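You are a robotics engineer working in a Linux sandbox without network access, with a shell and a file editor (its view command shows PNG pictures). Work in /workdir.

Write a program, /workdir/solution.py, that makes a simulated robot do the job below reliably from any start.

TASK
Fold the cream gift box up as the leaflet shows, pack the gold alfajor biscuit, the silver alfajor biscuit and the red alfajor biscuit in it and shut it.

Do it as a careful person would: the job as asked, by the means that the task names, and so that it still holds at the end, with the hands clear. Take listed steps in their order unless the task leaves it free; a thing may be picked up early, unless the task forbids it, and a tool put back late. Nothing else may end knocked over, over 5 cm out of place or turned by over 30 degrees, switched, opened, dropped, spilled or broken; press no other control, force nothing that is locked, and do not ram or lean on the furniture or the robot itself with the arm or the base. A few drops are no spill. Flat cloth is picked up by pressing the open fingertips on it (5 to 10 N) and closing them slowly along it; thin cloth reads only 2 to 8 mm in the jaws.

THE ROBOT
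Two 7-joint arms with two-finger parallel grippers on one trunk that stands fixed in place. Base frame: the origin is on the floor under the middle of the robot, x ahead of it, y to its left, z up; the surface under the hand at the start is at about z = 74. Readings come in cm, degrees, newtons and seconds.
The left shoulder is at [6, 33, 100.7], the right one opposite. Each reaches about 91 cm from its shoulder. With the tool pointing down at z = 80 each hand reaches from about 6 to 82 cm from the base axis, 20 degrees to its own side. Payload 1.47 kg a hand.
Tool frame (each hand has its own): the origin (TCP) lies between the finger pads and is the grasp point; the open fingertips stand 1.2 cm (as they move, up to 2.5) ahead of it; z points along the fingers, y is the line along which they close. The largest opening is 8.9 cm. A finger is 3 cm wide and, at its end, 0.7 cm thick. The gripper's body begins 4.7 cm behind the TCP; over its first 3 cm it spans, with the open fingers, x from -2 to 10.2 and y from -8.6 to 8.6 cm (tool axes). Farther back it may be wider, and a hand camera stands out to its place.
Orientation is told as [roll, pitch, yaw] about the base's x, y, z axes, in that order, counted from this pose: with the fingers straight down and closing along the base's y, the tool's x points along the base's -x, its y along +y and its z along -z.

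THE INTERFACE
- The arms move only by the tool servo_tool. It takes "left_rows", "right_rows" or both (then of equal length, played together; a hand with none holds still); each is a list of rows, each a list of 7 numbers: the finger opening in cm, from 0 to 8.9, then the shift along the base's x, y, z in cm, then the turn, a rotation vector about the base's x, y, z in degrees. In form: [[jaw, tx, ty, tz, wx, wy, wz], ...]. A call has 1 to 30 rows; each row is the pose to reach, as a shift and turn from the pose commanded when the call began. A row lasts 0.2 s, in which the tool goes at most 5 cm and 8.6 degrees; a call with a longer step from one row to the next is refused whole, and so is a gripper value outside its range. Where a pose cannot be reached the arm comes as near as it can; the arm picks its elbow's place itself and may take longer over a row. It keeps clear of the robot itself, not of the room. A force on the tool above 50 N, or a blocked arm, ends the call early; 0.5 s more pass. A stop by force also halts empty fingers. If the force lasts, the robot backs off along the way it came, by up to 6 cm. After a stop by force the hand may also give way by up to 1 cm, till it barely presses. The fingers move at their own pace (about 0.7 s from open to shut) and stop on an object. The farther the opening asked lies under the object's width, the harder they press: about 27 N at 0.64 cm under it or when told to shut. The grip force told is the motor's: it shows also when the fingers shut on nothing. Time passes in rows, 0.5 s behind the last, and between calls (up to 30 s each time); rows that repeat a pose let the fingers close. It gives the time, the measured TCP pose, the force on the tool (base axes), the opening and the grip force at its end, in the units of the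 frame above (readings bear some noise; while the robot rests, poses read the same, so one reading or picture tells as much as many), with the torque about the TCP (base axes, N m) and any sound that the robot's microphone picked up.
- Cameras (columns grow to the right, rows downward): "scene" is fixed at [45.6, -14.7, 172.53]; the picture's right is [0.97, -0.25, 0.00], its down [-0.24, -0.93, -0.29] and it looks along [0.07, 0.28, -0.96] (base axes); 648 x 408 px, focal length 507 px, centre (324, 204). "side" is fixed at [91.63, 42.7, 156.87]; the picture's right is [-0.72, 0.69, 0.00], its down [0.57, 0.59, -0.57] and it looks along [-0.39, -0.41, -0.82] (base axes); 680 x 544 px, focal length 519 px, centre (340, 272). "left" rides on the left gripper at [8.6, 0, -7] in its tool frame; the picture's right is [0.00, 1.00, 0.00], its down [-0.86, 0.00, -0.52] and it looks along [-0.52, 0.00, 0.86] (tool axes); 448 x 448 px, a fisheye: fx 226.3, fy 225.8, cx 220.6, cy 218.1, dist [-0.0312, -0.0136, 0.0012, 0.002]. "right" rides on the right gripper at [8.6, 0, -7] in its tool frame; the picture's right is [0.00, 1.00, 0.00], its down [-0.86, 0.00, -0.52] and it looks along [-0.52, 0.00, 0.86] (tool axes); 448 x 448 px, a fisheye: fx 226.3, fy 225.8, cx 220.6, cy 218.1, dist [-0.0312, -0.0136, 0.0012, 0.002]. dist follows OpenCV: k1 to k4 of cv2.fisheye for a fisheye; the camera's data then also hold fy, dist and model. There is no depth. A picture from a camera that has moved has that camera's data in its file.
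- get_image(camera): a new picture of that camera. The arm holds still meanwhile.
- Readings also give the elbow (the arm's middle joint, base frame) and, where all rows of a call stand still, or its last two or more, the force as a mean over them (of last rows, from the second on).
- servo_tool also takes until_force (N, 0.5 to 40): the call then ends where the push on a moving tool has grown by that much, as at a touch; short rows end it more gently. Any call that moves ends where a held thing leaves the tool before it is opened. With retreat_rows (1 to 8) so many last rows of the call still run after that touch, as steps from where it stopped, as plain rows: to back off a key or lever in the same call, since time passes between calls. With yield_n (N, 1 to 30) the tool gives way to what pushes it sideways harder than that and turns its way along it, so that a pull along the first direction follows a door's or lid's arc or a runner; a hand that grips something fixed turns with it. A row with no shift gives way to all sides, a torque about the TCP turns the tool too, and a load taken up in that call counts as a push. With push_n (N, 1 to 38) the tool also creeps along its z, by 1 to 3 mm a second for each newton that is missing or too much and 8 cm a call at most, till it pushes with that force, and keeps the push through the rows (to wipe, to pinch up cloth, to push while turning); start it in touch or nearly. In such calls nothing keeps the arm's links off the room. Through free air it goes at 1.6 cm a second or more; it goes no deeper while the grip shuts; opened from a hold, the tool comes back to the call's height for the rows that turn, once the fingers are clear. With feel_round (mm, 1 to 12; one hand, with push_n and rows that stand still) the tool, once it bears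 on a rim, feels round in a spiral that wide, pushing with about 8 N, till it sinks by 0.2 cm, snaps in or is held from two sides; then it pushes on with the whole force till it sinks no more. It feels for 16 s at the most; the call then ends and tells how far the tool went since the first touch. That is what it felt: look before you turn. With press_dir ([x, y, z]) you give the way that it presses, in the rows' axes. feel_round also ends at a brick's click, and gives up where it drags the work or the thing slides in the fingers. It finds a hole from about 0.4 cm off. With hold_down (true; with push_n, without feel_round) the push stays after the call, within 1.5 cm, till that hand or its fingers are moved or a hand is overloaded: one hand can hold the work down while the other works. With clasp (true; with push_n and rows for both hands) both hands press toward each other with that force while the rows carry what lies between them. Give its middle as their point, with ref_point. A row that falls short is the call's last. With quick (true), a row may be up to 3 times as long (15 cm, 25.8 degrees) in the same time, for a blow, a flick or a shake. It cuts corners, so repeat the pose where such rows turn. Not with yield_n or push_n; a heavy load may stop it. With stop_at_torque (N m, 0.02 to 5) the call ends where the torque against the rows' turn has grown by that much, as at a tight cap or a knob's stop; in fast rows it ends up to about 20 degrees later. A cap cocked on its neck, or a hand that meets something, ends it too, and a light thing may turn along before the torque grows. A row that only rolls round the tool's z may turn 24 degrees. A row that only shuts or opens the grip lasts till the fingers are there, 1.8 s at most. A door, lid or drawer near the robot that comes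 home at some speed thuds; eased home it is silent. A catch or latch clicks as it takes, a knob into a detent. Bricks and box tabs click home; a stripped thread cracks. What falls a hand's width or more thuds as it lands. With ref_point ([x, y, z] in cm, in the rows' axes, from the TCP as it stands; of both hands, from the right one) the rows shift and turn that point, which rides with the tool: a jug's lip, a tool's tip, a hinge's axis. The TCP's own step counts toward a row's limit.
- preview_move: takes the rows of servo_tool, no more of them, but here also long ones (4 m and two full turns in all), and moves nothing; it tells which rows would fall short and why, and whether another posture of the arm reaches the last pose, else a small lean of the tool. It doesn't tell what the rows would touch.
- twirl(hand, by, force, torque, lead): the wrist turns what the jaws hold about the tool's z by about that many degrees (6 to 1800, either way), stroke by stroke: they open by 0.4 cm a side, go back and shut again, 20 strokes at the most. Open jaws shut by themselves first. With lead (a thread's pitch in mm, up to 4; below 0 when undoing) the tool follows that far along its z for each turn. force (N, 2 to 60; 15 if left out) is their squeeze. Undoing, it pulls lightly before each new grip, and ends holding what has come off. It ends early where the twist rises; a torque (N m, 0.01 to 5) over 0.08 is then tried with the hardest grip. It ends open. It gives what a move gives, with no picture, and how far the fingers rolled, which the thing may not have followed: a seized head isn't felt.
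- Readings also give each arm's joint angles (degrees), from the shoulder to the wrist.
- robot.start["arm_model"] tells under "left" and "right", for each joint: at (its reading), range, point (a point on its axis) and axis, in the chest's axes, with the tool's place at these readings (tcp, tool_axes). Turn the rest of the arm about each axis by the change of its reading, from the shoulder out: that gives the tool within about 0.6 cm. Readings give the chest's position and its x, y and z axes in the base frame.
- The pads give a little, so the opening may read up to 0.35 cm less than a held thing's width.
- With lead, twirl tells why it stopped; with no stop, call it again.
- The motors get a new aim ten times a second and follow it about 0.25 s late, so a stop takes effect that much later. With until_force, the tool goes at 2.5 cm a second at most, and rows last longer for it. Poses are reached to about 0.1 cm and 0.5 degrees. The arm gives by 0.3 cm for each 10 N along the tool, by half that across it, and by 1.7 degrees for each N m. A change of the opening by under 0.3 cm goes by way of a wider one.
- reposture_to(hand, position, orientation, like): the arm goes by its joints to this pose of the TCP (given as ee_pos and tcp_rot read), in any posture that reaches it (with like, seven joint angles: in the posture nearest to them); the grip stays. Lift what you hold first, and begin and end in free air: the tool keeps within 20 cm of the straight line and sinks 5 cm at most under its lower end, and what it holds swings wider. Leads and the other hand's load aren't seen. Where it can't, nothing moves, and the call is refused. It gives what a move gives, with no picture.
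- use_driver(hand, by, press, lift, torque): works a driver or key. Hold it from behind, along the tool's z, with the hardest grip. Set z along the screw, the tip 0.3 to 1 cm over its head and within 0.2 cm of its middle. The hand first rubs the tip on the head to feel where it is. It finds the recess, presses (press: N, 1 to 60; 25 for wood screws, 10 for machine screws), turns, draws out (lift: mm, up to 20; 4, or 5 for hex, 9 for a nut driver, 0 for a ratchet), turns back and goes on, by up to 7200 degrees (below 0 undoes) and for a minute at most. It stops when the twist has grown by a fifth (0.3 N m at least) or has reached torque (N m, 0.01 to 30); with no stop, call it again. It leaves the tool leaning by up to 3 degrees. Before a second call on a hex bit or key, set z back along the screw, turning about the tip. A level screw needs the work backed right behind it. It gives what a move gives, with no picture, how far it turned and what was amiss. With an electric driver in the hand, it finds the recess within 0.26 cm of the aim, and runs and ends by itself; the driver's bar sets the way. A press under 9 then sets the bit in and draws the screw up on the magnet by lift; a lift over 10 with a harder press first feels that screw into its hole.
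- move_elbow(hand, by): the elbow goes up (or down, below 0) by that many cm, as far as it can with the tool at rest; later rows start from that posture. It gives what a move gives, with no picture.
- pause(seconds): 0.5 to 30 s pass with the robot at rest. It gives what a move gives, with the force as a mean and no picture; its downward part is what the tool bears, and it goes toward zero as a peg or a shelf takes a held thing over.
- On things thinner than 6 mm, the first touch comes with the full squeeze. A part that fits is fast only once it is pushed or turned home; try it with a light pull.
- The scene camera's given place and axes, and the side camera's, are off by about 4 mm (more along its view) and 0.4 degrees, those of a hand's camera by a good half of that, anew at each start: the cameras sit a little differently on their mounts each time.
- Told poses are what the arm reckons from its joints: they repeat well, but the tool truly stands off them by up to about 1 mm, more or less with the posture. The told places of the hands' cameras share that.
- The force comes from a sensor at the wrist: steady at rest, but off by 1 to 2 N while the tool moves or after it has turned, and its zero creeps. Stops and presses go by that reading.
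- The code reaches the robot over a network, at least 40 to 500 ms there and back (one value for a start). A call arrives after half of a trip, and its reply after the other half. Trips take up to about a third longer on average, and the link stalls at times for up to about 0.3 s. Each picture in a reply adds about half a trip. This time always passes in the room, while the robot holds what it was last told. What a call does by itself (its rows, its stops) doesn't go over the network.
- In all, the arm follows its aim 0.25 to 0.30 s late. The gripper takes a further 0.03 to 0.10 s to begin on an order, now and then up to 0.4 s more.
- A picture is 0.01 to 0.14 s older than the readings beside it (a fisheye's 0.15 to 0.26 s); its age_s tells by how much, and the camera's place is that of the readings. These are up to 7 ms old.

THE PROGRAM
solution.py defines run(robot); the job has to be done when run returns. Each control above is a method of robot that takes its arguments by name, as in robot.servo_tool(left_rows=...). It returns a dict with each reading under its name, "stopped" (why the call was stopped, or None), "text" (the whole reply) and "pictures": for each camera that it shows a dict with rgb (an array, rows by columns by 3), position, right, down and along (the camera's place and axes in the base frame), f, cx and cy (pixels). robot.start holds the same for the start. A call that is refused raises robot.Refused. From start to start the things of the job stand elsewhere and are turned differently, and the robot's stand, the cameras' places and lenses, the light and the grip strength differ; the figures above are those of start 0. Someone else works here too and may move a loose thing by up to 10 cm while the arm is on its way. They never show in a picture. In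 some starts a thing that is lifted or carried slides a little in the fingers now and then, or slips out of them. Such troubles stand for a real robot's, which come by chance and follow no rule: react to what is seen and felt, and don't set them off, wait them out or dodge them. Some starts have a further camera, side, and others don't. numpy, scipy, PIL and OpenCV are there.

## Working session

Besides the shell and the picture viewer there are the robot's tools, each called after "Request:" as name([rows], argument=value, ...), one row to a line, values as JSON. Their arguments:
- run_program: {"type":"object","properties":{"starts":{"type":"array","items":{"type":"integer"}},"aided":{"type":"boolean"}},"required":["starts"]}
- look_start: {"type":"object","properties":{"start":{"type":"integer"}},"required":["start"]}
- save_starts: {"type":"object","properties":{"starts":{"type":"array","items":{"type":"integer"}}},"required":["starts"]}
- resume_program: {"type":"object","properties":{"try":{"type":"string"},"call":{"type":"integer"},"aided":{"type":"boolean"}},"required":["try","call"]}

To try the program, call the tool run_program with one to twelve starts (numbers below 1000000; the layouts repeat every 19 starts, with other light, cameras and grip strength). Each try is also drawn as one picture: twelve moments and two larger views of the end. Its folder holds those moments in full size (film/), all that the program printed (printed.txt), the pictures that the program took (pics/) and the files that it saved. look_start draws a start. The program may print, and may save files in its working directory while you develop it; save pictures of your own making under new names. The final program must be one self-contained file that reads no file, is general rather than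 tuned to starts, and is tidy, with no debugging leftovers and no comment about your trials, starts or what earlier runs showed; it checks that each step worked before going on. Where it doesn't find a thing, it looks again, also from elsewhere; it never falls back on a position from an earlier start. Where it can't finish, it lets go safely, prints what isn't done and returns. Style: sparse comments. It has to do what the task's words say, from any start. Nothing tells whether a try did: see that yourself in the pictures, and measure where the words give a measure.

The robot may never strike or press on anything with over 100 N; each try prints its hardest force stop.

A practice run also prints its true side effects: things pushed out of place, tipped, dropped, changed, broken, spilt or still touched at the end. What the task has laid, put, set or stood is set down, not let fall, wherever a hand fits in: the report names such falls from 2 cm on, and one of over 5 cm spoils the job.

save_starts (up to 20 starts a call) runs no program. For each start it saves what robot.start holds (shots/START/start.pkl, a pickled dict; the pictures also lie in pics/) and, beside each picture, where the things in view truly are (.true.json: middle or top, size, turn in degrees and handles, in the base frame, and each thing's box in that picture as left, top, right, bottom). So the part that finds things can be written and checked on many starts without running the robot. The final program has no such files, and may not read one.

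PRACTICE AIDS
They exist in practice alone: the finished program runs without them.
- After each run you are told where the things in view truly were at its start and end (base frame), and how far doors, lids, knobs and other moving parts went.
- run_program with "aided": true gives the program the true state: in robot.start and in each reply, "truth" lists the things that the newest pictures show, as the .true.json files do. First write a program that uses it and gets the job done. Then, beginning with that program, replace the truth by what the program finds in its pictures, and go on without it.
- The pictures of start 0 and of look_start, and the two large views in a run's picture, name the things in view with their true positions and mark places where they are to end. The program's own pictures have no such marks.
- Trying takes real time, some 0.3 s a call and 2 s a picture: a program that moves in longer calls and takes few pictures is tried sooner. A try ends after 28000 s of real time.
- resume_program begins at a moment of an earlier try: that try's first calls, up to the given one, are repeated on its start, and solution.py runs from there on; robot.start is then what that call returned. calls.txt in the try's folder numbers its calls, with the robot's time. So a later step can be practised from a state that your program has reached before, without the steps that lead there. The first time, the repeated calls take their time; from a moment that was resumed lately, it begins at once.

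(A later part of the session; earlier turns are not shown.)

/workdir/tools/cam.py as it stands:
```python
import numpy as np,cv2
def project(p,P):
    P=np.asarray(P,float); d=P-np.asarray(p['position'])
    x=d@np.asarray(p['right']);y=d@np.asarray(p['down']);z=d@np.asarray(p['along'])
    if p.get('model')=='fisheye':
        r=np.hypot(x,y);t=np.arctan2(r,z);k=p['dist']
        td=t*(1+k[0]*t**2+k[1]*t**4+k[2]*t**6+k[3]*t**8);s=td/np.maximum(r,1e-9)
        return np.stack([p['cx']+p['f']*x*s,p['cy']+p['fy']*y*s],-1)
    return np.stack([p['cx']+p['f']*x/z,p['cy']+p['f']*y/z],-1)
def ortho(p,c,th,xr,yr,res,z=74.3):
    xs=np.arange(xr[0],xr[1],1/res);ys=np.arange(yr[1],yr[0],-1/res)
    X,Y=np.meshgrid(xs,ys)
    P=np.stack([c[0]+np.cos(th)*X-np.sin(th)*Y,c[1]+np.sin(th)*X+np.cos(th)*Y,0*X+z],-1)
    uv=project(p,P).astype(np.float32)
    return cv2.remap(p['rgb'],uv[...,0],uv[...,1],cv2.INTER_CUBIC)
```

View /workdir/runs/002_start0/film.png

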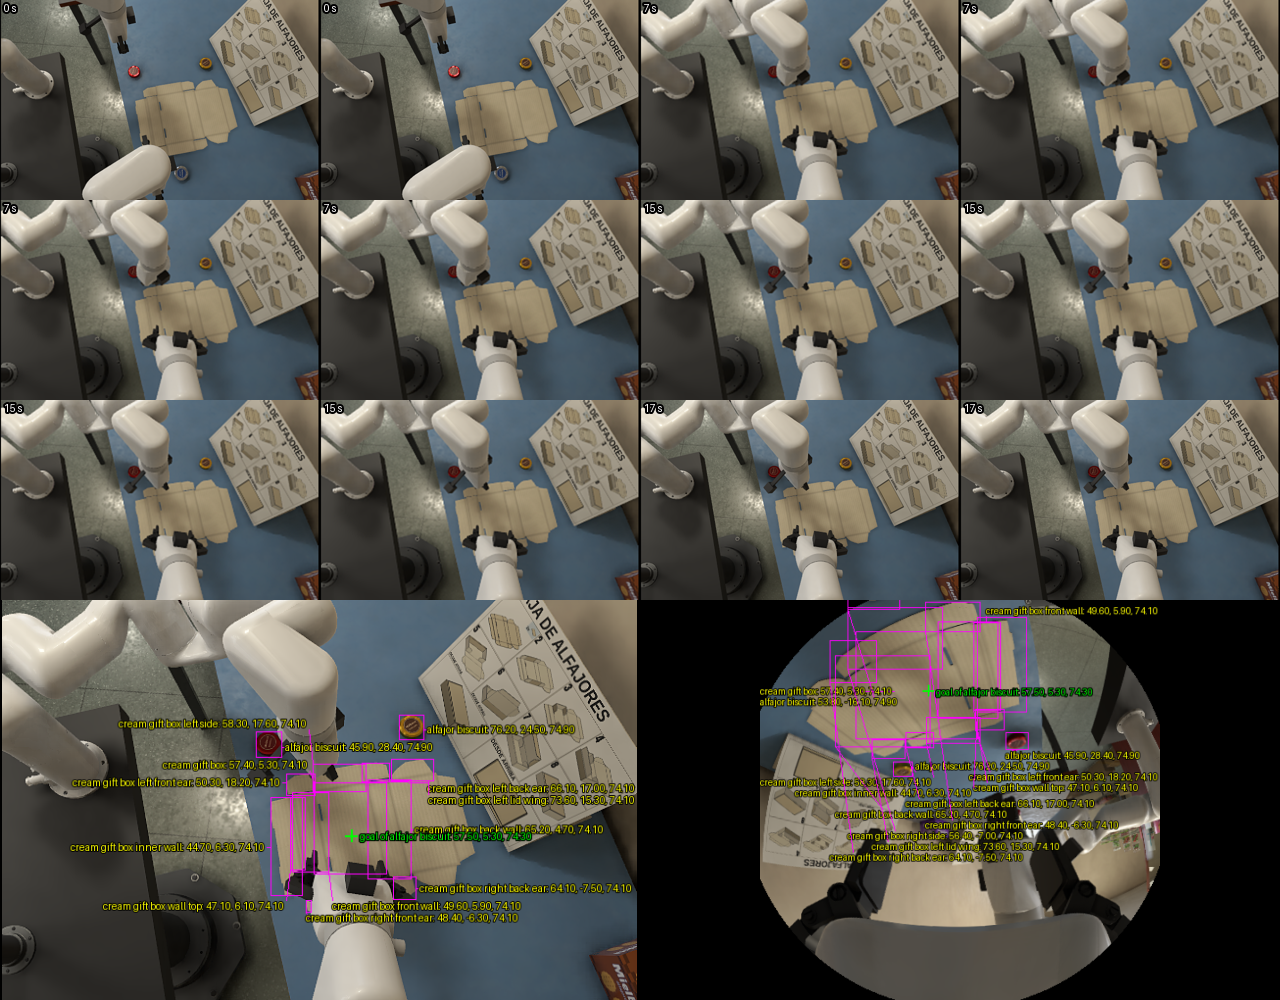

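```bash
cd /workdir; cat > tools/mont.py <<'E'
import sys,glob
from PIL import Image,ImageDraw
def mont(files,out,cols=3,scale=1.0,crop=None):
    ims=[Image.open(f).convert('RGB') for f in files]
    if crop: ims=[i.crop(crop) for i in ims]
    ims=[i.resize((int(i.width*scale),int(i.height*scale)),Image.LANCZOS) for i in ims]
    w=max(i.width for i in ims);h=max(i.height for i in ims)
    M=Image.new('RGB',(w*min(cols,len(ims)),h*((len(ims)+cols-1)//cols)))
    for k,(i,f) in enumerate(zip(ims,files)):
        ImageDraw.Draw(i).text((3,3),f.split('/')[-1][:-4],fill='yellow',font_size=14)
        M.paste(i,(w*(k%cols),h*(k//cols)))
    M.save(out)
if __name__=='__main__':
    mont(sys.argv[3:],'v/m.png',int(sys.argv[1]),float(sys.argv[2]))
E
python3 tools/mont.py 3 1 runs/002_start0/pics/0{05,08,12}_right.png runs/002_start0/pics/0{06,09,13}_side.png
for g in osmesa egl; do MUJOCO_GL=$g python3 -c "
import mujoco;print(mujoco.__version__)
m=mujoco.MjModel.from_xml_string('<mujoco><worldbody><geom size=\"1\"/></worldbody></mujoco>')
r=mujoco.Renderer(m);print('ok')" 2>&1 | tail -2; done; python3 -c "import mujoco,cv2,scipy,numpy;print(mujoco.__version__,cv2.__version__,scipy.__version__,numpy.__version__)"
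```

```text
                                        ^^^^^^^^^^^^^^^^
AttributeError: 'NoneType' object has no attribute 'glGetError'
                         ^^^^^^^^^^^^^^^^^^^^^^^^^^^^^^
AttributeError: 'NoneType' object has no attribute 'eglQueryString'
3.10.0 4.12.0 1.16.1 2.3.5
```

View /workdir/v/m.png

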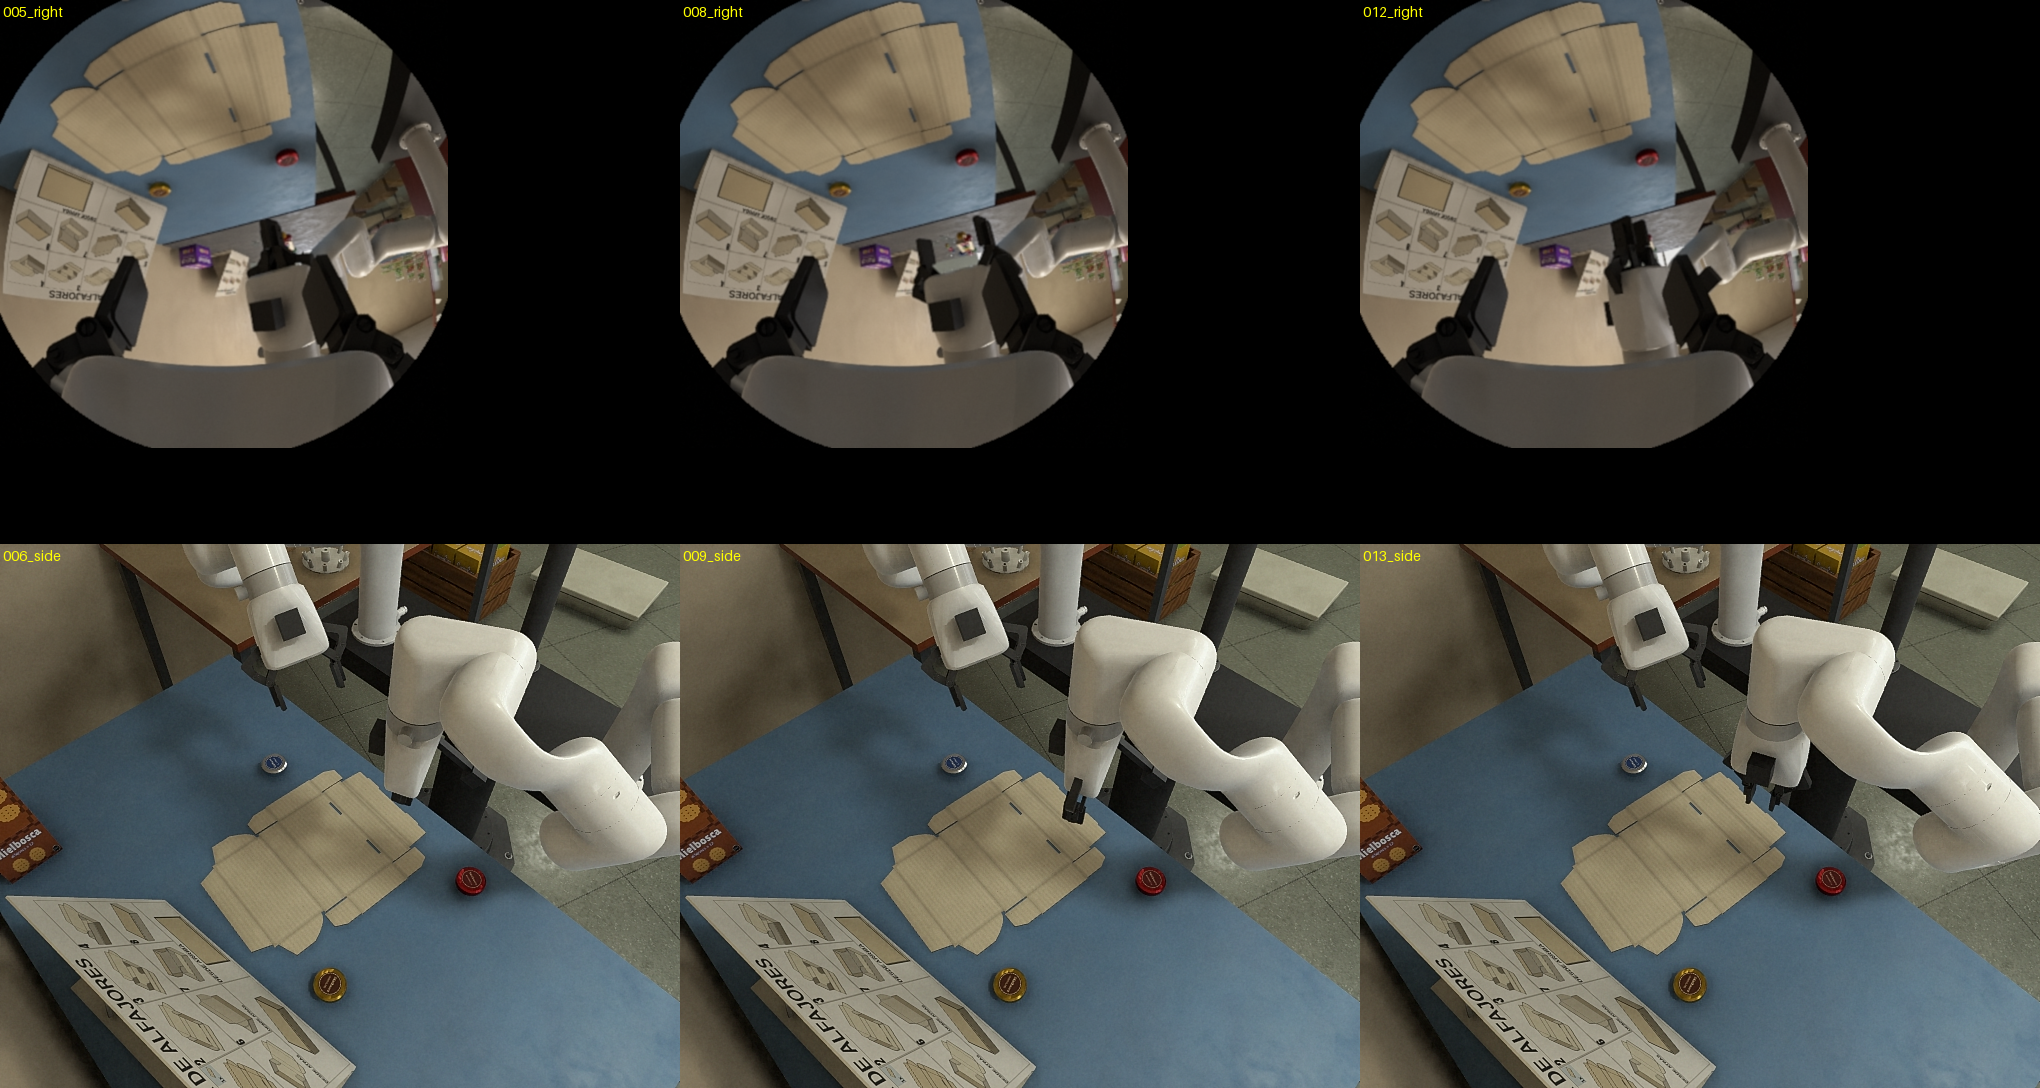

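```bash
cd /workdir; mkdir -p exp
cat > exp/base.py <<'E'
import numpy as np, pickle
from scipy.spatial.transform import Rotation as Rot
np.set_printoptions(precision=2,suppress=True,linewidth=200)
DOWN=np.diag([-1.,1.,-1.])
TZ=74.0
def V(*a): return np.array(a,float)
def rot(ax,deg):
    ax=np.asarray(ax,float); return Rot.from_rotvec(ax/np.linalg.norm(ax)*np.radians(deg)).as_matrix()
def Rx(d): return rot((1,0,0),d)
def Ry(d): return rot((0,1,0),d)
def Rz(d): return rot((0,0,1),d)
def rv(R): return Rot.from_matrix(R).as_rotvec(degrees=True)
def reach(w): return np.sqrt(30.25-(w/2-.9)**2)-2.99
def sind(a): return np.sin(np.radians(a))
def cosd(a): return np.cos(np.radians(a))
class Pose:
    def __init__(s,p,R,w): s.p=np.array(p,float); s.R=R; s.w=w
    def tip(s,side=0): return s.p+s.R@DOWN@V(0,side*s.w/2,reach(s.w))
    def shift(s,d): return Pose(s.p+d,s.R,s.w)
    def jaw(s,w): return Pose(s.p,s.R,w)
class Bot:
    def __init__(s,robot):
        s.r=robot; s.last=robot.start; s.cmd={}; s.seen={}
        if 'left_ee_pos' not in s.last: s.last=robot.pause(seconds=.5)
        for h in('left','right'): s.cmd[h]=s.meas(h)
        s.note(s.last); s.frame()
    def note(s,r):
        s.seen={e['name'][15:] if e['name'].startswith('cream') else e['name']+str(i):e for i,e in enumerate(r.get('truth',[]))}
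    def frame(s):
        b=s.seen['']; s.c=V(*b['centre'][:2],TZ); s.th=b['yaw']+90
        if 'left side' in s.seen and 'right side' in s.seen:
            d=np.array(s.seen['left side']['pivot'])-s.seen['right side']['pivot']; s.th=np.degrees(np.arctan2(-d[0],d[1]))
        s.B=Rz(s.th)
    def at(s,p,R,w,side=0,tx=0,back=0):
        R=s.B@R
        return Pose(s.c+s.B@np.array(p,float)-R@DOWN@V(tx,side*w/2,reach(w)-back),R,w)
    def meas(s,h):
        return Pose(s.last[h+'_ee_pos'],Rot.from_euler('xyz',s.last[h+'_tcp_rot'],degrees=True).as_matrix(),min(8.9,max(0,s.last[h+'_gripper_width'])))
    def force(s,h): return s.B.T@np.array(s.last[h+'_wrist_force'])
    def go(s,left=None,right=None,step=3.,turn=8.,**kw):
        paths={h:([p] if isinstance(p,Pose) else list(p)) for h,p in(('left',left),('right',right)) if p is not None}
        n=max(len(p) for p in paths.values())
        dense={h:[] for h in paths}; prev={h:s.cmd[h] for h in paths}
        for i in range(n):
            nxt={h:p[min(i,len(p)-1)] for h,p in paths.items()}
            k=max(1,*[int(np.ceil(max(np.linalg.norm(nxt[h].p-prev[h].p)/step,np.linalg.norm(rv(nxt[h].R@prev[h].R.T))/turn)-1e-6)) for h in paths])
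            for h in paths:
                a,b=prev[h],nxt[h]; w=rv(b.R@a.R.T)
                for j in range(1,k+1):
                    t=j/k; dense[h].append(Pose(a.p+(b.p-a.p)*t,Rot.from_rotvec(w*t,degrees=True).as_matrix()@a.R,a.w+(b.w-a.w)*t))
            prev=nxt
        N=len(next(iter(dense.values())))
        for i in range(0,N,30):
            args={h+'_rows':[[float(np.clip(q.w,0,8.9)),*map(float,q.p-s.cmd[h].p),*map(float,rv(q.R@s.cmd[h].R.T))] for q in d[i:i+30]] for h,d in dense.items()}
            r=s.last=s.r.servo_tool(**args,**kw); s.note(r)
            extra=[l for l in r['text'].split('\n') if not l.startswith(('left_','right_','time_s','chest')) and 'joints allow' not in l]
            if extra: print('   !',extra)
            odd=r['stopped'] or 'push_n' in kw or 'yield_n' in kw
            for h,d in dense.items():
                q=d[i:i+30][-1]
                s.cmd[h]=s.meas(h).jaw(q.w) if odd or (h+' hand out of reach') in r['text'] else q
            if r['stopped']: return r['stopped']
    def show(s,tag,h=None,parts=(),side=0):
        t='%-10s t=%.0f'%(tag,s.last['time_s'])
        for k in ([h] if isinstance(h,str) else h or []):
            m=s.meas(k); t+=' %s tip%s w%.2f F%s'%(k[0],s.B.T@(m.tip(side)-s.c),m.w,s.force(k))
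        if '' in s.seen:
            b=s.seen['']; t+=' box%s %.0f/%.0f'%(s.B.T@(np.array(b['centre'])-s.c),(b['yaw']+90-s.th+180)%360-180,b['tilt'])
        for n,e in s.seen.items():
            if 'now' in e and (n in parts or (not parts and abs(e['now'])>.5)): t+=' %s=%.0f'%(''.join(x[0] for x in n.split()).upper(),e['now'])
        print(t)
    def pic(s,*cams):
        for c in cams:
            r=s.r.get_image(camera=c); s.note(r)
        return r['pictures'][c]
E
cat > exp/e1.py <<'E'
def run(robot):
    b=Bot(robot); I=np.eye(3)
    b.go(right=b.at((0,-4,2),Rx(10),0),left=b.at((0,15.5,2),I,7,1))
    b.show('above',('left','right'))
    b.go(right=b.cmd['right'].shift(V(0,0,-2.5)),step=.2,until_force=8)
    b.show('hold','right')
    b.go(right=b.cmd['right'].shift(V(0,0,0)))
    b.show('hold0','right')
    b.go(right=b.cmd['right'].shift(V(0,0,-.4)),step=.2)
    b.show('hold','right')
    b.go(left=b.cmd['left'].shift(V(0,0,-2.5)),step=.1,until_force=2)
    b.show('table','left',side=1)
    b.go(left=b.cmd['left'].shift(V(0,0,0)))
    b.show('table0','left',side=1)
    z=(b.meas('left').tip()-b.c)[2]
    for y in (15,14.7,14.6,14.5,14.4):
        b.go(left=b.at((0,y,z),I,7,1),step=.1); b.show('in %.1f'%y,'left',side=1)
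    r=4.25
    for a in (2,5,10,15,20,30,40,50,60):
        b.go(left=b.at((0,10.15+r*cosd(a)+.15*sind(a),z+r*sind(a)),I,7,1),step=.2); b.show('arc %d'%a,'left',side=1)
    b.pic('left','side')
    b.go(left=b.cmd['left'].shift(b.B@V(0,3,0)),step=.5); b.show('off','left',side=1)
    b.pic('left','side')
E
cat exp/base.py exp/e1.py > solution.py
```

```text
(no output)
```

Request:
run_program(starts=[0], aided=true)

```text
start 0: the program ran to its end; ended at 44 s after 25 calls; force stops 0; side effects: gift is still touched; picture: runs/003_start0/film.png
truly, at the start (base frame, cm): cream gift box middle [57.4, 5.3, 74.1], turned -94.0 degrees; alfajor biscuit middle [76.2, 24.5, 74.9], turned 19.0 degrees; cream gift box inside top [57.5, 5.3, 74.3], turned -94.0 degrees; alfajor biscuit middle [53.8, -16.1, 74.9], turned -102.0 degrees; alfajor biscuit middle [45.9, 28.4, 74.9], turned 66.0 degrees; cream gift box right front ear middle [48.4, -6.3, 74.1], turned to -0.0 degrees (shut 90.0, open 0.0); cream gift box left front ear middle [50.3, 18.2, 74.1], turned to -0.0 degrees (shut 90.0, open 0.0); cream gift box right side middle [56.4, -7.0, 74.1], turned to 0.0 degrees (shut 90.0, open 0.0); cream gift box left side middle [58.3, 17.6, 74.1], turned to 0.0 degrees (shut 90.0, open 0.0); cream gift box wall top middle [47.1, 6.1, 74.1], turned to -0.0 degrees (shut 90.0, open 0.0); cream gift box inner wall middle [44.7, 6.3, 74.1], turned to -0.0 degrees (shut 90.0, open 0.0); cream gift box front wall middle [49.6, 5.9, 74.1], turned to -0.0 degrees (shut 90.0, open 0.0); cream gift box right back ear middle [64.1, -7.5, 74.1], turned to 0.0 degrees (shut 90.0, open 0.0); cream gift box left back ear middle [66.1, 17.0, 74.1], turned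 to 0.0 degrees (shut 90.0, open 0.0); cream gift box back wall middle [65.2, 4.7, 74.1], turned to -0.0 degrees (shut 90.0, open 0.0); cream gift box right lid wing middle [71.8, -7.1, 74.1], turned to 0.0 degrees (shut 90.0, open 0.0)
truly, at the end (base frame, cm): cream gift box middle [57.5, 5.4, 74.1], turned -94.0 degrees; alfajor biscuit middle [76.2, 24.5, 74.9], turned 19.0 degrees; cream gift box inside top [57.7, 5.4, 74.3], turned -94.0 degrees; alfajor biscuit middle [53.8, -16.1, 74.9], turned -102.0 degrees; alfajor biscuit middle [45.9, 28.4, 74.9], turned 66.0 degrees; cream gift box left side middle [58.5, 17.7, 74.2], turned to 0.0 degrees (shut 90.0, open 0.0); cream gift box right side middle [56.5, -6.9, 74.2], turned to 0.0 degrees (shut 90.0, open 0.0); cream gift box front wall middle [49.7, 6.0, 74.2], turned to 0.0 degrees (shut 90.0, open 0.0); cream gift box back wall middle [65.3, 4.8, 74.1], turned to 0.0 degrees (shut 90.0, open 0.0); cream gift box left back ear middle [66.2, 17.0, 74.2], turned to 0.0 degrees (shut 90.0, open 0.0); cream gift box left front ear middle [50.5, 18.3, 74.2], turned to 0.0 degrees (shut 90.0, open 0.0); cream gift box right back ear middle [64.3, -7.5, 74.2], turned to 0.0 degrees (shut 90.0, open 0.0); cream gift box right front ear middle [48.5, -6.2, 74.2], turned to -0.0 degrees (shut 90.0, open 0.0); cream gift box wall top middle [47.2, 6.2, 74.2], turned to -0.0 degrees (shut 90.0, open 0.0); cream gift box inner wall middle [44.8, 6.4, 74.2], turned to -0.0 degrees (shut 90.0, open 0.0); cream gift box lid middle [72.6, 4.2, 74.2], turned to -0.0 degrees (shut 90.0, open 0.0)
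truly, parts that move: cream gift box right front ear turns from 90 (shut) to 0 (open) degrees: -0 at the start, -0 to -0 on the way, -0 at the end; cream gift box left front ear turns from 90 (shut) to 0 (open) degrees: -0 at the start, -0 to -0 on the way, 0 at the end; cream gift box right side turns from 90 (shut) to 0 (open) degrees: 0 at the start, 0 to 0 on the way, 0 at the end; cream gift box left side turns from 90 (shut) to 0 (open) degrees: 0 at the start, 0 to 0 on the way, 0 at the end; cream gift box wall top turns from 90 (shut) to 0 (open) degrees: -0 at the start, -0 to -0 on the way, -0 at the end; cream gift box inner wall turns from 90 (shut) to 0 (open) degrees: -0 at the start, -0 to -0 on the way, -0 at the end; cream gift box front wall turns from 90 (shut) to 0 (open) degrees: -0 at the start, -0 to -0 on the way, 0 at the end; cream gift box right back ear turns from 90 (shut) to 0 (open) degrees: 0 at the start, 0 to 0 on the way, 0 at the end
above      t=4 l tip[-0.01 12.    1.97] w7.04 F[-0.09 -0.11  0.1 ] r tip[ 0.03 -4.01  2.01] w0.00 F[-0.2  -0.02 -0.4 ] box[0.  0.  0.1] 1/0
   ! ["stopped in row 12 (right hand): the force on the tool changed by as much as was asked; the commanded pose now lies on the row's line, as far along as the tool got"]
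hold       t=7 r tip[ 0.03 -3.98  0.34] w0.00 F[-0.18 -0.22  1.8 ] box[-0.01  0.1   0.1 ] -0/0
hold0      t=8 r tip[ 0.04 -3.98  0.35] w0.00 F[-0.28 -0.22  1.5 ] box[-0.01  0.1   0.1 ] -0/0
hold       t=10 r tip[ 0.08 -3.94  0.3 ] w0.00 F[-1.89 -1.45  6.2 ] box[0.09 0.11 0.1 ] 1/0
   ! ["stopped in row 19 (left hand): the force on the tool changed by as much as was asked; the commanded pose now lies on the row's line, as far along as the tool got"]
table      t=15 l tip[-0.03 15.5   0.38] w7.04 F[-0.35  0.57  0.9 ] box[0.09 0.11 0.1 ] 1/0
table0     t=16 l tip[-0.02 15.49  0.4 ] w7.04 F[-0.24  0.48  0.6 ] box[0.09 0.11 0.1 ] 1/0
in 15.0    t=18 l tip[ 0.02 15.03  0.4 ] w7.04 F[-0.22  0.18 -0.1 ] box[0.09 0.11 0.1 ] 1/0
in 14.7    t=20 l tip[ 0.05 14.69  0.41] w7.04 F[-0.2  -0.02  0.  ] box[0.09 0.11 0.1 ] 1/0
in 14.6    t=21 l tip[ 0.06 14.6   0.41] w7.04 F[ 0.08  0.21 -0.1 ] box[0.09 0.11 0.1 ] 1/0
in 14.5    t=22 l tip[-0.01 14.51  0.4 ] w7.04 F[-0.41  0.17 -0.1 ] box[0.09 0.11 0.1 ] 1/0
in 14.4    t=24 l tip[ 0.   14.42  0.42] w7.04 F[-0.12  0.19 -0.3 ] box[0.09 0.11 0.1 ] 1/0
arc 2      t=25 l tip[-0.   14.44  0.51] w7.04 F[-0.02  0.2  -0.2 ] box[0.09 0.11 0.1 ] 1/0
arc 5      t=26 l tip[-0.04 14.42  0.74] w7.04 F[-0.11  0.09  0.  ] box[0.09 0.11 0.1 ] 1/0
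arc 10     t=28 l tip[-0.03 14.39  1.2 ] w7.04 F[-0.11  0.09 -0.1 ] box[0.09 0.11 0.1 ] 1/0
arc 15     t=29 l tip[-0.01 14.36  1.49] w7.04 F[ 0.19  0.12 -0.1 ] box[0.09 0.11 0.1 ] 1/0
arc 20     t=31 l tip[ 0.   14.29  1.84] w7.04 F[-0.29 -0.12 -0.1 ] box[0.09 0.11 0.1 ] 1/0
arc 30     t=32 l tip[ 0.01 13.93  2.54] w7.04 F[-0.3  -0.02  0.  ] box[0.09 0.11 0.1 ] 1/0
arc 40     t=34 l tip[-0.03 13.51  3.17] w7.04 F[-0.02  0.2  -0.1 ] box[0.09 0.11 0.1 ] 1/0
arc 50     t=36 l tip[-0.03 13.06  3.6 ] w7.04 F[-0.12  0.19 -0.1 ] box[0.09 0.11 0.1 ] 1/0
arc 60     t=38 l tip[-0.03 12.45  4.02] w7.04 F[-0.2  -0.02  0.  ] box[0.09 0.11 0.1 ] 1/0
off        t=42 l tip[ 0.   15.42  4.12] w7.04 F[-0.41  0.17 -0.2 ] box[0.09 0.11 0.1 ] 1/0
```

```bash
cd /workdir; cat > exp/e1.py <<'E'
def run(robot):
    b=Bot(robot); I=Rx(-5)
    b.go(right=b.at((0,-4,1),Rx(10),0),left=b.at((0,15.5,1),I,7,1))
    b.go(right=b.at((0,-4,-.6),Rx(10),0),step=.2)
    b.show('hold','right')
    for z in (.3,.1,0,-.1,-.2,-.1):
        b.go(left=b.at((0,15.3,z),I,7,1),step=.1); b.show('z %.1f'%z,'left',side=1)
    z=0
    for y in (14.7,14.5,14.3,14.1):
        b.go(left=b.at((0,y,z),I,7,1),step=.1); b.show('in %.1f'%y,'left',side=1)
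    r=3.95
    for a in (2,5,10,15,20,30,40,50,60):
        b.go(left=b.at((0,10.15+r*cosd(a)+.15*sind(a),z+r*sind(a)),I,7,1),step=.2); b.show('arc %d'%a,'left',side=1)
    b.pic('left','side')
    b.go(left=b.cmd['left'].shift(b.B@V(0,3,0)),step=.5); b.show('off','left',side=1)
E
cat exp/base.py exp/e1.py > solution.py
```

```text
(no output)
```

Request:
run_program(starts=[0], aided=true)

```text
start 0: the program ran to its end; ended at 42 s after 24 calls; force stops 0; side effects: gift is still touched; picture: runs/004_start0/film.png
truly, at the start (base frame, cm): cream gift box middle [57.4, 5.3, 74.1], turned -94.0 degrees; alfajor biscuit middle [76.2, 24.5, 74.9], turned 19.0 degrees; cream gift box inside top [57.5, 5.3, 74.3], turned -94.0 degrees; alfajor biscuit middle [53.8, -16.1, 74.9], turned -102.0 degrees; alfajor biscuit middle [45.9, 28.4, 74.9], turned 66.0 degrees; cream gift box right front ear middle [48.4, -6.3, 74.1], turned to -0.0 degrees (shut 90.0, open 0.0); cream gift box left front ear middle [50.3, 18.2, 74.1], turned to -0.0 degrees (shut 90.0, open 0.0); cream gift box right side middle [56.4, -7.0, 74.1], turned to 0.0 degrees (shut 90.0, open 0.0); cream gift box left side middle [58.3, 17.6, 74.1], turned to 0.0 degrees (shut 90.0, open 0.0); cream gift box wall top middle [47.1, 6.1, 74.1], turned to -0.0 degrees (shut 90.0, open 0.0); cream gift box inner wall middle [44.7, 6.3, 74.1], turned to -0.0 degrees (shut 90.0, open 0.0); cream gift box front wall middle [49.6, 5.9, 74.1], turned to -0.0 degrees (shut 90.0, open 0.0); cream gift box right back ear middle [64.1, -7.5, 74.1], turned to 0.0 degrees (shut 90.0, open 0.0); cream gift box left back ear middle [66.1, 17.0, 74.1], turned to 0.0 degrees (shut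 90.0, open 0.0); cream gift box back wall middle [65.2, 4.7, 74.1], turned to -0.0 degrees (shut 90.0, open 0.0); cream gift box right lid wing middle [71.8, -7.1, 74.1], turned to 0.0 degrees (shut 90.0, open 0.0)
truly, at the end (base frame, cm): cream gift box middle [57.6, 5.4, 74.1], turned -94.0 degrees; alfajor biscuit middle [76.2, 24.5, 74.9], turned 19.0 degrees; cream gift box inside top [57.7, 5.4, 74.3], turned -94.0 degrees; alfajor biscuit middle [53.8, -16.1, 74.9], turned -102.0 degrees; alfajor biscuit middle [45.9, 28.4, 74.9], turned 66.0 degrees; cream gift box left side middle [58.5, 17.7, 74.3], turned to 3.2 degrees (shut 90.0, open 0.0); cream gift box right side middle [56.6, -6.9, 74.1], turned to 0.0 degrees (shut 90.0, open 0.0); cream gift box back wall middle [65.4, 4.8, 74.1], turned to 0.0 degrees (shut 90.0, open 0.0); cream gift box front wall middle [49.8, 6.0, 74.1], turned to 0.0 degrees (shut 90.0, open 0.0); cream gift box left front ear middle [50.5, 18.3, 74.3], turned to -0.0 degrees (shut 90.0, open 0.0); cream gift box left back ear middle [66.3, 17.0, 74.3], turned to 0.0 degrees (shut 90.0, open 0.0); cream gift box right back ear middle [64.4, -7.5, 74.2], turned to 0.0 degrees (shut 90.0, open 0.0); cream gift box right front ear middle [48.6, -6.3, 74.2], turned to 0.0 degrees (shut 90.0, open 0.0); cream gift box wall top middle [47.3, 6.2, 74.2], turned to -0.0 degrees (shut 90.0, open 0.0); cream gift box inner wall middle [44.9, 6.4, 74.2], turned to -0.0 degrees (shut 90.0, open 0.0); cream gift box lid middle [72.7, 4.2, 74.2], turned to -0.0 degrees (shut 90.0, open 0.0)
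truly, parts that move: cream gift box right front ear turns from 90 (shut) to 0 (open) degrees: -0 at the start, -0 to -0 on the way, 0 at the end; cream gift box left front ear turns from 90 (shut) to 0 (open) degrees: -0 at the start, -0 to -0 on the way, -0 at the end; cream gift box right side turns from 90 (shut) to 0 (open) degrees: 0 at the start, 0 to 0 on the way, 0 at the end; cream gift box left side turns from 90 (shut) to 0 (open) degrees: 0 at the start, 0 to 13.6 on the way, 3.2 at the end; cream gift box wall top turns from 90 (shut) to 0 (open) degrees: -0 at the start, -0 to -0 on the way, -0 at the end; cream gift box inner wall turns from 90 (shut) to 0 (open) degrees: -0 at the start, -0 to -0 on the way, -0 at the end; cream gift box front wall turns from 90 (shut) to 0 (open) degrees: -0 at the start, -0 to -0 on the way, 0 at the end; cream gift box right back ear turns from 90 (shut) to 0 (open) degrees: 0 at the start, 0 to 0 on the way, 0 at the end
hold       t=6 r tip[ 0.16 -3.9   0.27] w0.00 F[-4.98 -3.   13.4 ] box[0.09 0.11 0.1 ] 1/0
z 0.3      t=9 l tip[-0.04 15.3   0.27] w7.04 F[ 0.01 -0.1   0.  ] box[0.09 0.11 0.1 ] 1/0
z 0.1      t=10 l tip[-0.08 15.28  0.13] w7.04 F[-0.31  0.08  0.9 ] box[0.09 0.11 0.1 ] 1/0
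z 0.0      t=12 l tip[-0.07 15.28  0.14] w7.04 F[0.09 0.11 1.8 ] box[0.09 0.11 0.1 ] 1/0
z -0.1     t=13 l tip[-0.05 15.35  0.08] w7.08 F[-2.68  0.89  4.8 ] box[0.09 0.11 0.1 ] 1/0
z -0.2     t=14 l tip[-0.04 15.4   0.07] w7.13 F[-1.5   1.19  5.7 ] box[0.09 0.11 0.1 ] 1/0
z -0.1     t=16 l tip[-0.04 15.38  0.09] w7.08 F[-0.09 -0.11  2.9 ] box[0.09 0.11 0.1 ] 1/0
in 14.7    t=18 l tip[-0.01 14.81  0.12] w7.08 F[0.48 1.54 2.1 ] box[0.09 0.11 0.1 ] 1/0
in 14.5    t=20 l tip[-0.05 14.62  0.12] w7.08 F[0.36 1.73 2.5 ] box[0.09 0.11 0.1 ] 1/0
in 14.3    t=21 l tip[-0.05 14.61  0.11] w7.13 F[-1.49  3.59  3.9 ] box[0.09 0.11 0.1 ] 1/0
in 14.1    t=23 l tip[-0.06 14.63  0.14] w7.15 F[-1.24  5.52  3.8 ] box[0.09 0.11 0.1 ] 1/0
arc 2      t=24 l tip[-0.06 14.63  0.14] w7.15 F[-0.04  5.51  0.6 ] box[0.09 0.11 0.1 ] 1/0
arc 5      t=25 l tip[-0.05 14.58  0.21] w7.13 F[ 0.37  5.45 -0.5 ] box[0.19 0.12 0.1 ] 1/0 LS=1
arc 10     t=27 l tip[-0.07 14.56  0.56] w7.13 F[ 0.79  5.28 -0.7 ] box[0.19 0.12 0.1 ] 1/0 LS=6
arc 15     t=28 l tip[-0.06 14.51  0.87] w7.13 F[ 1.28  5.32 -1.6 ] box[0.19 0.12 0.1 ] 1/0 LS=10
arc 20     t=30 l tip[-0.11 14.46  1.16] w7.13 F[ 1.27  5.52 -1.8 ] box[0.09 0.11 0.1 ] 1/0 LS=14
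arc 30     t=32 l tip[-0.12 13.7   1.92] w7.04 F[-0.26  0.78 -0.3 ] box[0.19 0.12 0.1 ] 1/0 LS=3
arc 40     t=34 l tip[-0.03 13.3   2.53] w7.04 F[-0.21  0.08 -0.2 ] box[0.19 0.12 0.1 ] 1/0 LS=3
arc 50     t=36 l tip[-0.08 12.85  3.06] w7.04 F[ 0.   0.  -0.1] box[0.19 0.12 0.1 ] 1/0 LS=3
arc 60     t=38 l tip[-0.02 12.24  3.48] w7.04 F[-0.21  0.08 -0.3 ] box[0.19 0.12 0.1 ] 1/0 LS=3
off        t=41 l tip[-0.03 15.29  3.46] w7.04 F[-0.08 -0.21  0.1 ] box[0.19 0.12 0.1 ] 1/0 LS=3
```

```bash
cd /workdir; cat > exp/e2.py <<'E'
def run(robot):
    b=Bot(robot); I=Rx(-4)
    b.go(right=b.at((0,-4,1),Rx(10),0),left=b.at((0,15.5,1),I,7,1))
    b.go(right=b.at((0,-4,-.4),Rx(10),0),step=.3)
    r=4.0
    def arc(a,r,z=0): return b.at((0,10.15+r*cosd(a)+.15*sind(a),z+r*sind(a)),I,7,1)
    for top in (20,30,45):
        b.go(left=[b.at((0,15.3,0),I,7,1),arc(0,r),arc(0,r)]+[arc(a,r) for a in np.linspace(0,top,6)[1:]],step=.5); b.show('arc %d'%top,'left',side=1)
        b.go(left=b.at((0,15.5,.5),I,7,1),step=1); b.show('off')
    I=Rx(-15)
    def push(a,r=3.2): return b.at((0,10.25+r*cosd(a)+.15*sind(a),.15+r*sind(a)-.15*cosd(a)),I,5,1)
    for top in (70,90,100,110,120):
        b.go(left=[push(a) for a in np.arange(top-40,top+1,10)],step=1); b.show('push %d'%top,'left',side=1)
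        if top==90:
            b.go(left=push(top-30),step=1); b.show('off')
            b.go(left=push(top),step=1); robot.pause(seconds=15)
        b.go(left=push(top-30),step=1); b.show('off')
    b.note(robot.pause(seconds=15)); b.show('later')
    b.pic('left','right')
    b.go(left=b.cmd['left'].shift(V(0,0,6)))
    b.go(right=b.cmd['right'].shift(V(0,0,3)))
    b.go(right=b.at((0,-16,1),np.eye(3),0),left=b.at((0,1,8),Rx(-10),0))
    b.go(left=b.at((0,1,1),Rx(-10),0));b.go(left=b.at((0,1,-.4),Rx(-10),0),step=.3)
    I=np.eye(3)
    def arc(a,r,z=0): return b.at((0,-(10.75+r*cosd(a)+.15*sind(a)),z+r*sind(a)),I,0)
    for top in (20,30,45):
        b.go(right=[b.at((0,-16,0),I,0),arc(0,r),arc(0,r)]+[arc(a,r) for a in np.linspace(0,top,6)[1:]],step=.5); b.show('arc %d'%top,'right')
        b.go(right=b.at((0,-16,.5),I,0),step=1); b.show('off')
    b.pic('left','right')
E
cat exp/base.py exp/e2.py > solution.py
```

```text
(no output)
```

Request:
run_program(starts=[0], aided=true)

```text
start 0: the program ran to its end; ended at 104 s after 37 calls; force stops 0; side effects: gift is still touched; picture: runs/005_start0/film.png
truly, at the start (base frame, cm): cream gift box middle [57.4, 5.3, 74.1], turned -94.0 degrees; alfajor biscuit middle [76.2, 24.5, 74.9], turned 19.0 degrees; cream gift box inside top [57.5, 5.3, 74.3], turned -94.0 degrees; alfajor biscuit middle [53.8, -16.1, 74.9], turned -102.0 degrees; alfajor biscuit middle [45.9, 28.4, 74.9], turned 66.0 degrees; cream gift box right front ear middle [48.4, -6.3, 74.1], turned to -0.0 degrees (shut 90.0, open 0.0); cream gift box left front ear middle [50.3, 18.2, 74.1], turned to -0.0 degrees (shut 90.0, open 0.0); cream gift box right side middle [56.4, -7.0, 74.1], turned to 0.0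 degrees (shut 90.0, open 0.0); cream gift box left side middle [58.3, 17.6, 74.1], turned to 0.0 degrees (shut 90.0, open 0.0); cream gift box wall top middle [47.1, 6.1, 74.1], turned to -0.0 degrees (shut 90.0, open 0.0); cream gift box inner wall middle [44.7, 6.3, 74.1], turned to -0.0 degrees (shut 90.0, open 0.0); cream gift box front wall middle [49.6, 5.9, 74.1], turned to -0.0 degrees (shut 90.0, open 0.0); cream gift box right back ear middle [64.1, -7.5, 74.1], turned to 0.0 degrees (shut 90.0, open 0.0); cream gift box left back ear middle [66.1, 17.0, 74.1], turned to 0.0 degrees (shut 90.0, open 0.0); cream gift box back wall middle [65.2, 4.7, 74.1], turned to -0.0 degrees (shut 90.0, open 0.0); cream gift box right lid wing middle [71.8, -7.1, 74.1], turned to 0.0 degrees (shut 90.0, open 0.0)
truly, at the end (base frame, cm): cream gift box middle [57.6, 5.3, 74.1], turned -94.0 degrees; alfajor biscuit middle [76.2, 24.5, 74.9], turned 19.0 degrees; cream gift box inside top [57.8, 5.3, 74.3], turned -94.0 degrees; alfajor biscuit middle [53.8, -16.1, 74.9], turned -102.0 degrees; alfajor biscuit middle [45.9, 28.4, 74.9], turned 66.0 degrees; cream gift box right side middle [56.7, -7.0, 74.2], turned to 0.3 degrees (shut 90.0, open 0.0); cream gift box front wall middle [49.8, 5.9, 74.2], turned to 0.0 degrees (shut 90.0, open 0.0); cream gift box back wall middle [65.4, 4.7, 74.1], turned to 0.0 degrees (shut 90.0, open 0.0); cream gift box right front ear middle [48.7, -6.4, 74.2], turned to -0.0 degrees (shut 90.0, open 0.0); cream gift box right back ear middle [64.4, -7.6, 74.2], turned to 0.0 degrees (shut 90.0, open 0.0); cream gift box wall top middle [47.3, 6.1, 74.2], turned to -0.0 degrees (shut 90.0, open 0.0); cream gift box left side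 middle [58.5, 17.6, 74.1], turned to 0.0 degrees (shut 90.0, open 0.0); cream gift box inner wall middle [44.9, 6.2, 74.2], turned to -0.0 degrees (shut 90.0, open 0.0); cream gift box left back ear middle [66.3, 16.9, 74.2], turned to 0.0 degrees (shut 90.0, open 0.0); cream gift box left front ear middle [50.5, 18.2, 74.2], turned to -0.0 degrees (shut 90.0, open 0.0); cream gift box lid middle [72.7, 4.1, 74.2], turned to -0.0 degrees (shut 90.0, open 0.0)
truly, parts that move: cream gift box right front ear turns from 90 (shut) to 0 (open) degrees: -0 at the start, -0 to -0 on the way, -0 at the end; cream gift box left front ear turns from 90 (shut) to 0 (open) degrees: -0 at the start, -0 to -0 on the way, -0 at the end; cream gift box right side turns from 90 (shut) to 0 (open) degrees: 0 at the start, 0 to 0.4 on the way, 0.3 at the end; cream gift box left side turns from 90 (shut) to 0 (open) degrees: 0 at the start, 0 to 14.3 on the way, 0 at the end; cream gift box wall top turns from 90 (shut) to 0 (open) degrees: -0 at the start, -0 to -0 on the way, -0 at the end; cream gift box inner wall turns from 90 (shut) to 0 (open) degrees: -0 at the start, -0 to -0 on the way, -0 at the end; cream gift box front wall turns from 90 (shut) to 0 (open) degrees: -0 at the start, -0 to -0 on the way, 0 at the end; cream gift box right back ear turns from 90 (shut) to 0 (open) degrees: 0 at the start, 0 to 0 on the way, 0 at the end
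arc 20     t=9 l tip[-0.01 14.42  1.21] w7.13 F[ 0.59  5.26 -1.8 ] box[0.09 0.11 0.1 ] 1/0 LS=14
off        t=11 box[0.09 0.11 0.1 ] 1/0
arc 30     t=14 l tip[-0.01 13.64  2.07] w7.04 F[-0.21  0.08 -0.1 ] box[0.09 0.11 0.1 ] 1/0
off        t=16 box[0.09 0.11 0.1 ] 1/0
arc 45     t=20 l tip[ 0.   13.1   2.88] w7.04 F[-0.09 -0.11 -0.1 ] box[0.09 0.11 0.1 ] 1/0
off        t=22 box[0.09 0.11 0.1 ] 1/0
push 70    t=24 l tip[-0.   11.52  3.15] w4.99 F[-0.22  0.18  0.1 ] box[0.09 0.11 0.1 ] 1/0
off        t=26 box[0.09 0.11 0.1 ] 1/0
push 90    t=28 l tip[ 0.   10.4   3.35] w4.99 F[-0.11  0.09  0.2 ] box[0.09 0.11 0.1 ] 1/0
off        t=30 box[0.09 0.11 0.1 ] 1/0
off        t=48 box[0.09 0.11 0.1 ] 1/0
push 100   t=51 l tip[-0.04  9.84  3.31] w4.99 F[0.08 0.21 0.1 ] box[0.09 0.11 0.1 ] 1/0
off        t=52 box[0.09 0.11 0.1 ] 1/0
push 110   t=54 l tip[-0.01  9.3   3.2 ] w4.99 F[-0.19 -0.12  0.1 ] box[0.09 0.11 0.1 ] 1/0
off        t=56 box[0.09 0.11 0.1 ] 1/0
push 120   t=58 l tip[-0.06  8.8   2.99] w4.99 F[-0.22  0.18  0.2 ] box[0.09 0.11 0.1 ] 1/0
off        t=59 box[0.09 0.11 0.1 ] 1/0
later      t=59 box[0.19 0.12 0.1 ] 1/0
arc 20     t=90 r tip[ -0.05 -14.56   1.39] w0.00 F[-0.2  -0.02 -0.5 ] box[0.2  0.02 0.1 ] 1/0
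off        t=92 box[0.2  0.02 0.1 ] 1/0
arc 30     t=95 r tip[ -0.02 -14.28   1.99] w0.00 F[-0.3  -0.02 -0.5 ] box[0.2  0.02 0.1 ] 1/0
off        t=97 box[0.2  0.02 0.1 ] 1/0
arc 45     t=101 r tip[ -0.01 -13.69   2.76] w0.00 F[-0.31  0.18 -0.4 ] box[0.2  0.02 0.1 ] 1/0
off        t=103 box[0.2  0.02 0.1 ] 1/0
```

```bash
cd /workdir; python3 tools/mont.py 4 1 $(ls runs/005_start0/pics/*.png | grep -v 000_)
```

```text
(no output)
```

View /workdir/v/m.png

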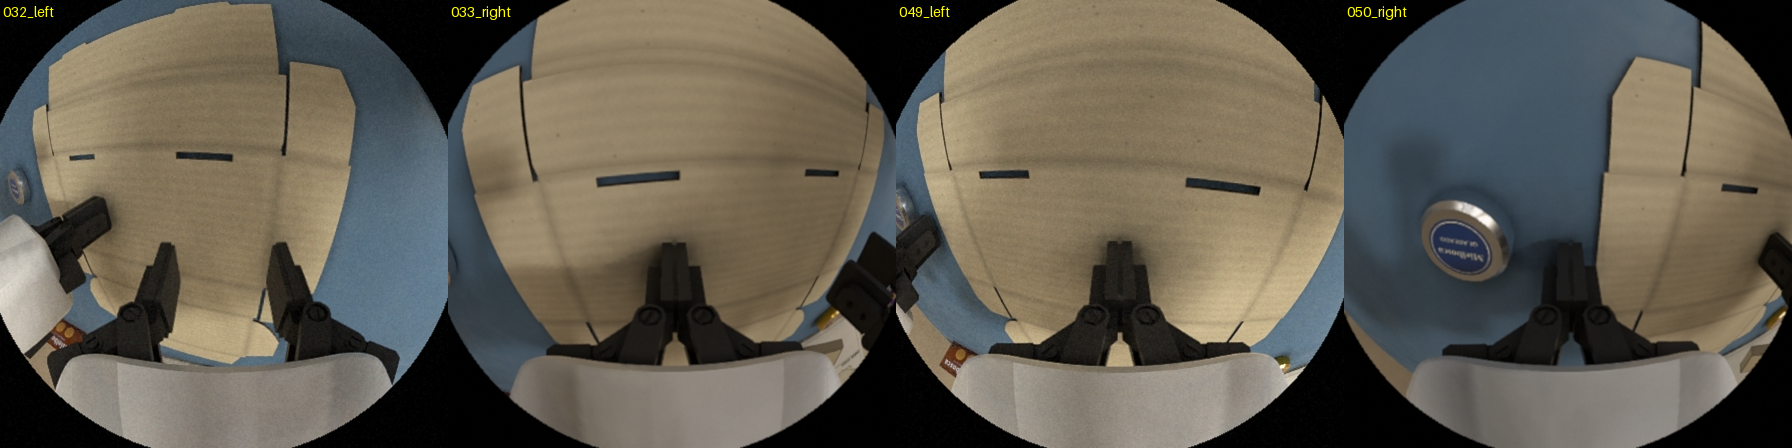

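```bash
cd /workdir; cat > exp/e3.py <<'E'
def run(robot):
    b=Bot(robot); I=Rx(-3.5)
    b.go(right=b.at((0,-6,1),Rx(30),0),left=b.at((0,15.5,1),I,8.5,1))
    b.go(right=b.at((0,-6,-.1),Rx(30),0),left=b.at((0,15.3,-.15),I,8.5,1),step=.3); b.show('down',('left','right'),side=1)
    r=4.0
    def arc(a,r,z=0): return b.at((0,10.15+r*cosd(a)+.15*sind(a),z+r*sind(a)),Rx(a)@I,8.5,1)
    b.go(left=arc(0,r,-.15),step=.3); b.show('in','left',side=1)
    for a in (12,20,28,36):
        b.go(left=arc(a,r),step=.3); b.show('arc %d'%a,'left',side=1)
    b.go(left=arc(33,r+1),step=.3); b.show('off')
    I=Rx(-15)
    def push(a,r=3.2): return b.at((0,10.25+r*cosd(a)+.15*sind(a),.15+r*sind(a)-.15*cosd(a)),I,5,1)
    if b.seen['left side']['now']>8:
        b.go(left=[b.at((0,15.5,2),I,5,1),b.at((0,15.5,.4),I,5,1)]); b.go(left=[b.at((0,14.2,.4),I,5,1),push(30,3.6)],step=.5)
        for top in (70,90,105,120):
            b.go(left=[push(a) for a in np.arange(top-30,top+1,10)],step=1); b.show('push %d'%top,'left',side=1)
            b.go(left=push(top-30),step=1); b.show('off')
        b.note(robot.pause(seconds=5)); b.show('later')
    b.go(left=b.cmd['left'].shift(V(0,0,6)),right=b.cmd['right'].shift(V(0,0,3)))
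    I=Rx(-2)@Rz(90)
    b.go(right=b.at((2,-15.3,1),I,0,tx=-1.5),left=b.at((0,3,8),Rx(-15),0))
    b.go(left=b.at((0,3,1),Rx(-15),0));b.go(left=b.at((0,3,-.3),Rx(-15),0),right=b.at((2,-15.3,-.15),I,0,tx=-1.5),step=.3); b.show('down',('left','right'))
    def arc(a,r,z=0): return b.at((2,-(10.15+r*cosd(a)+.15*sind(a)),z+r*sind(a)),I,0,tx=-1.5)
    for r in (4.2,3.9,3.6,3.3):
        b.go(right=arc(0,r,-.15),step=.3); b.show('in','right')
        if b.force('right')[1]<-5.5: break
    for a in (12,20,28,36):
        b.go(right=arc(a,r),step=.3); b.show('arc %d'%a,'right')
    b.pic('left')
    b.go(right=arc(33,r+1),step=.3); b.show('off')
E
cat exp/base.py exp/e3.py > solution.py
```

```text
(no output)
```

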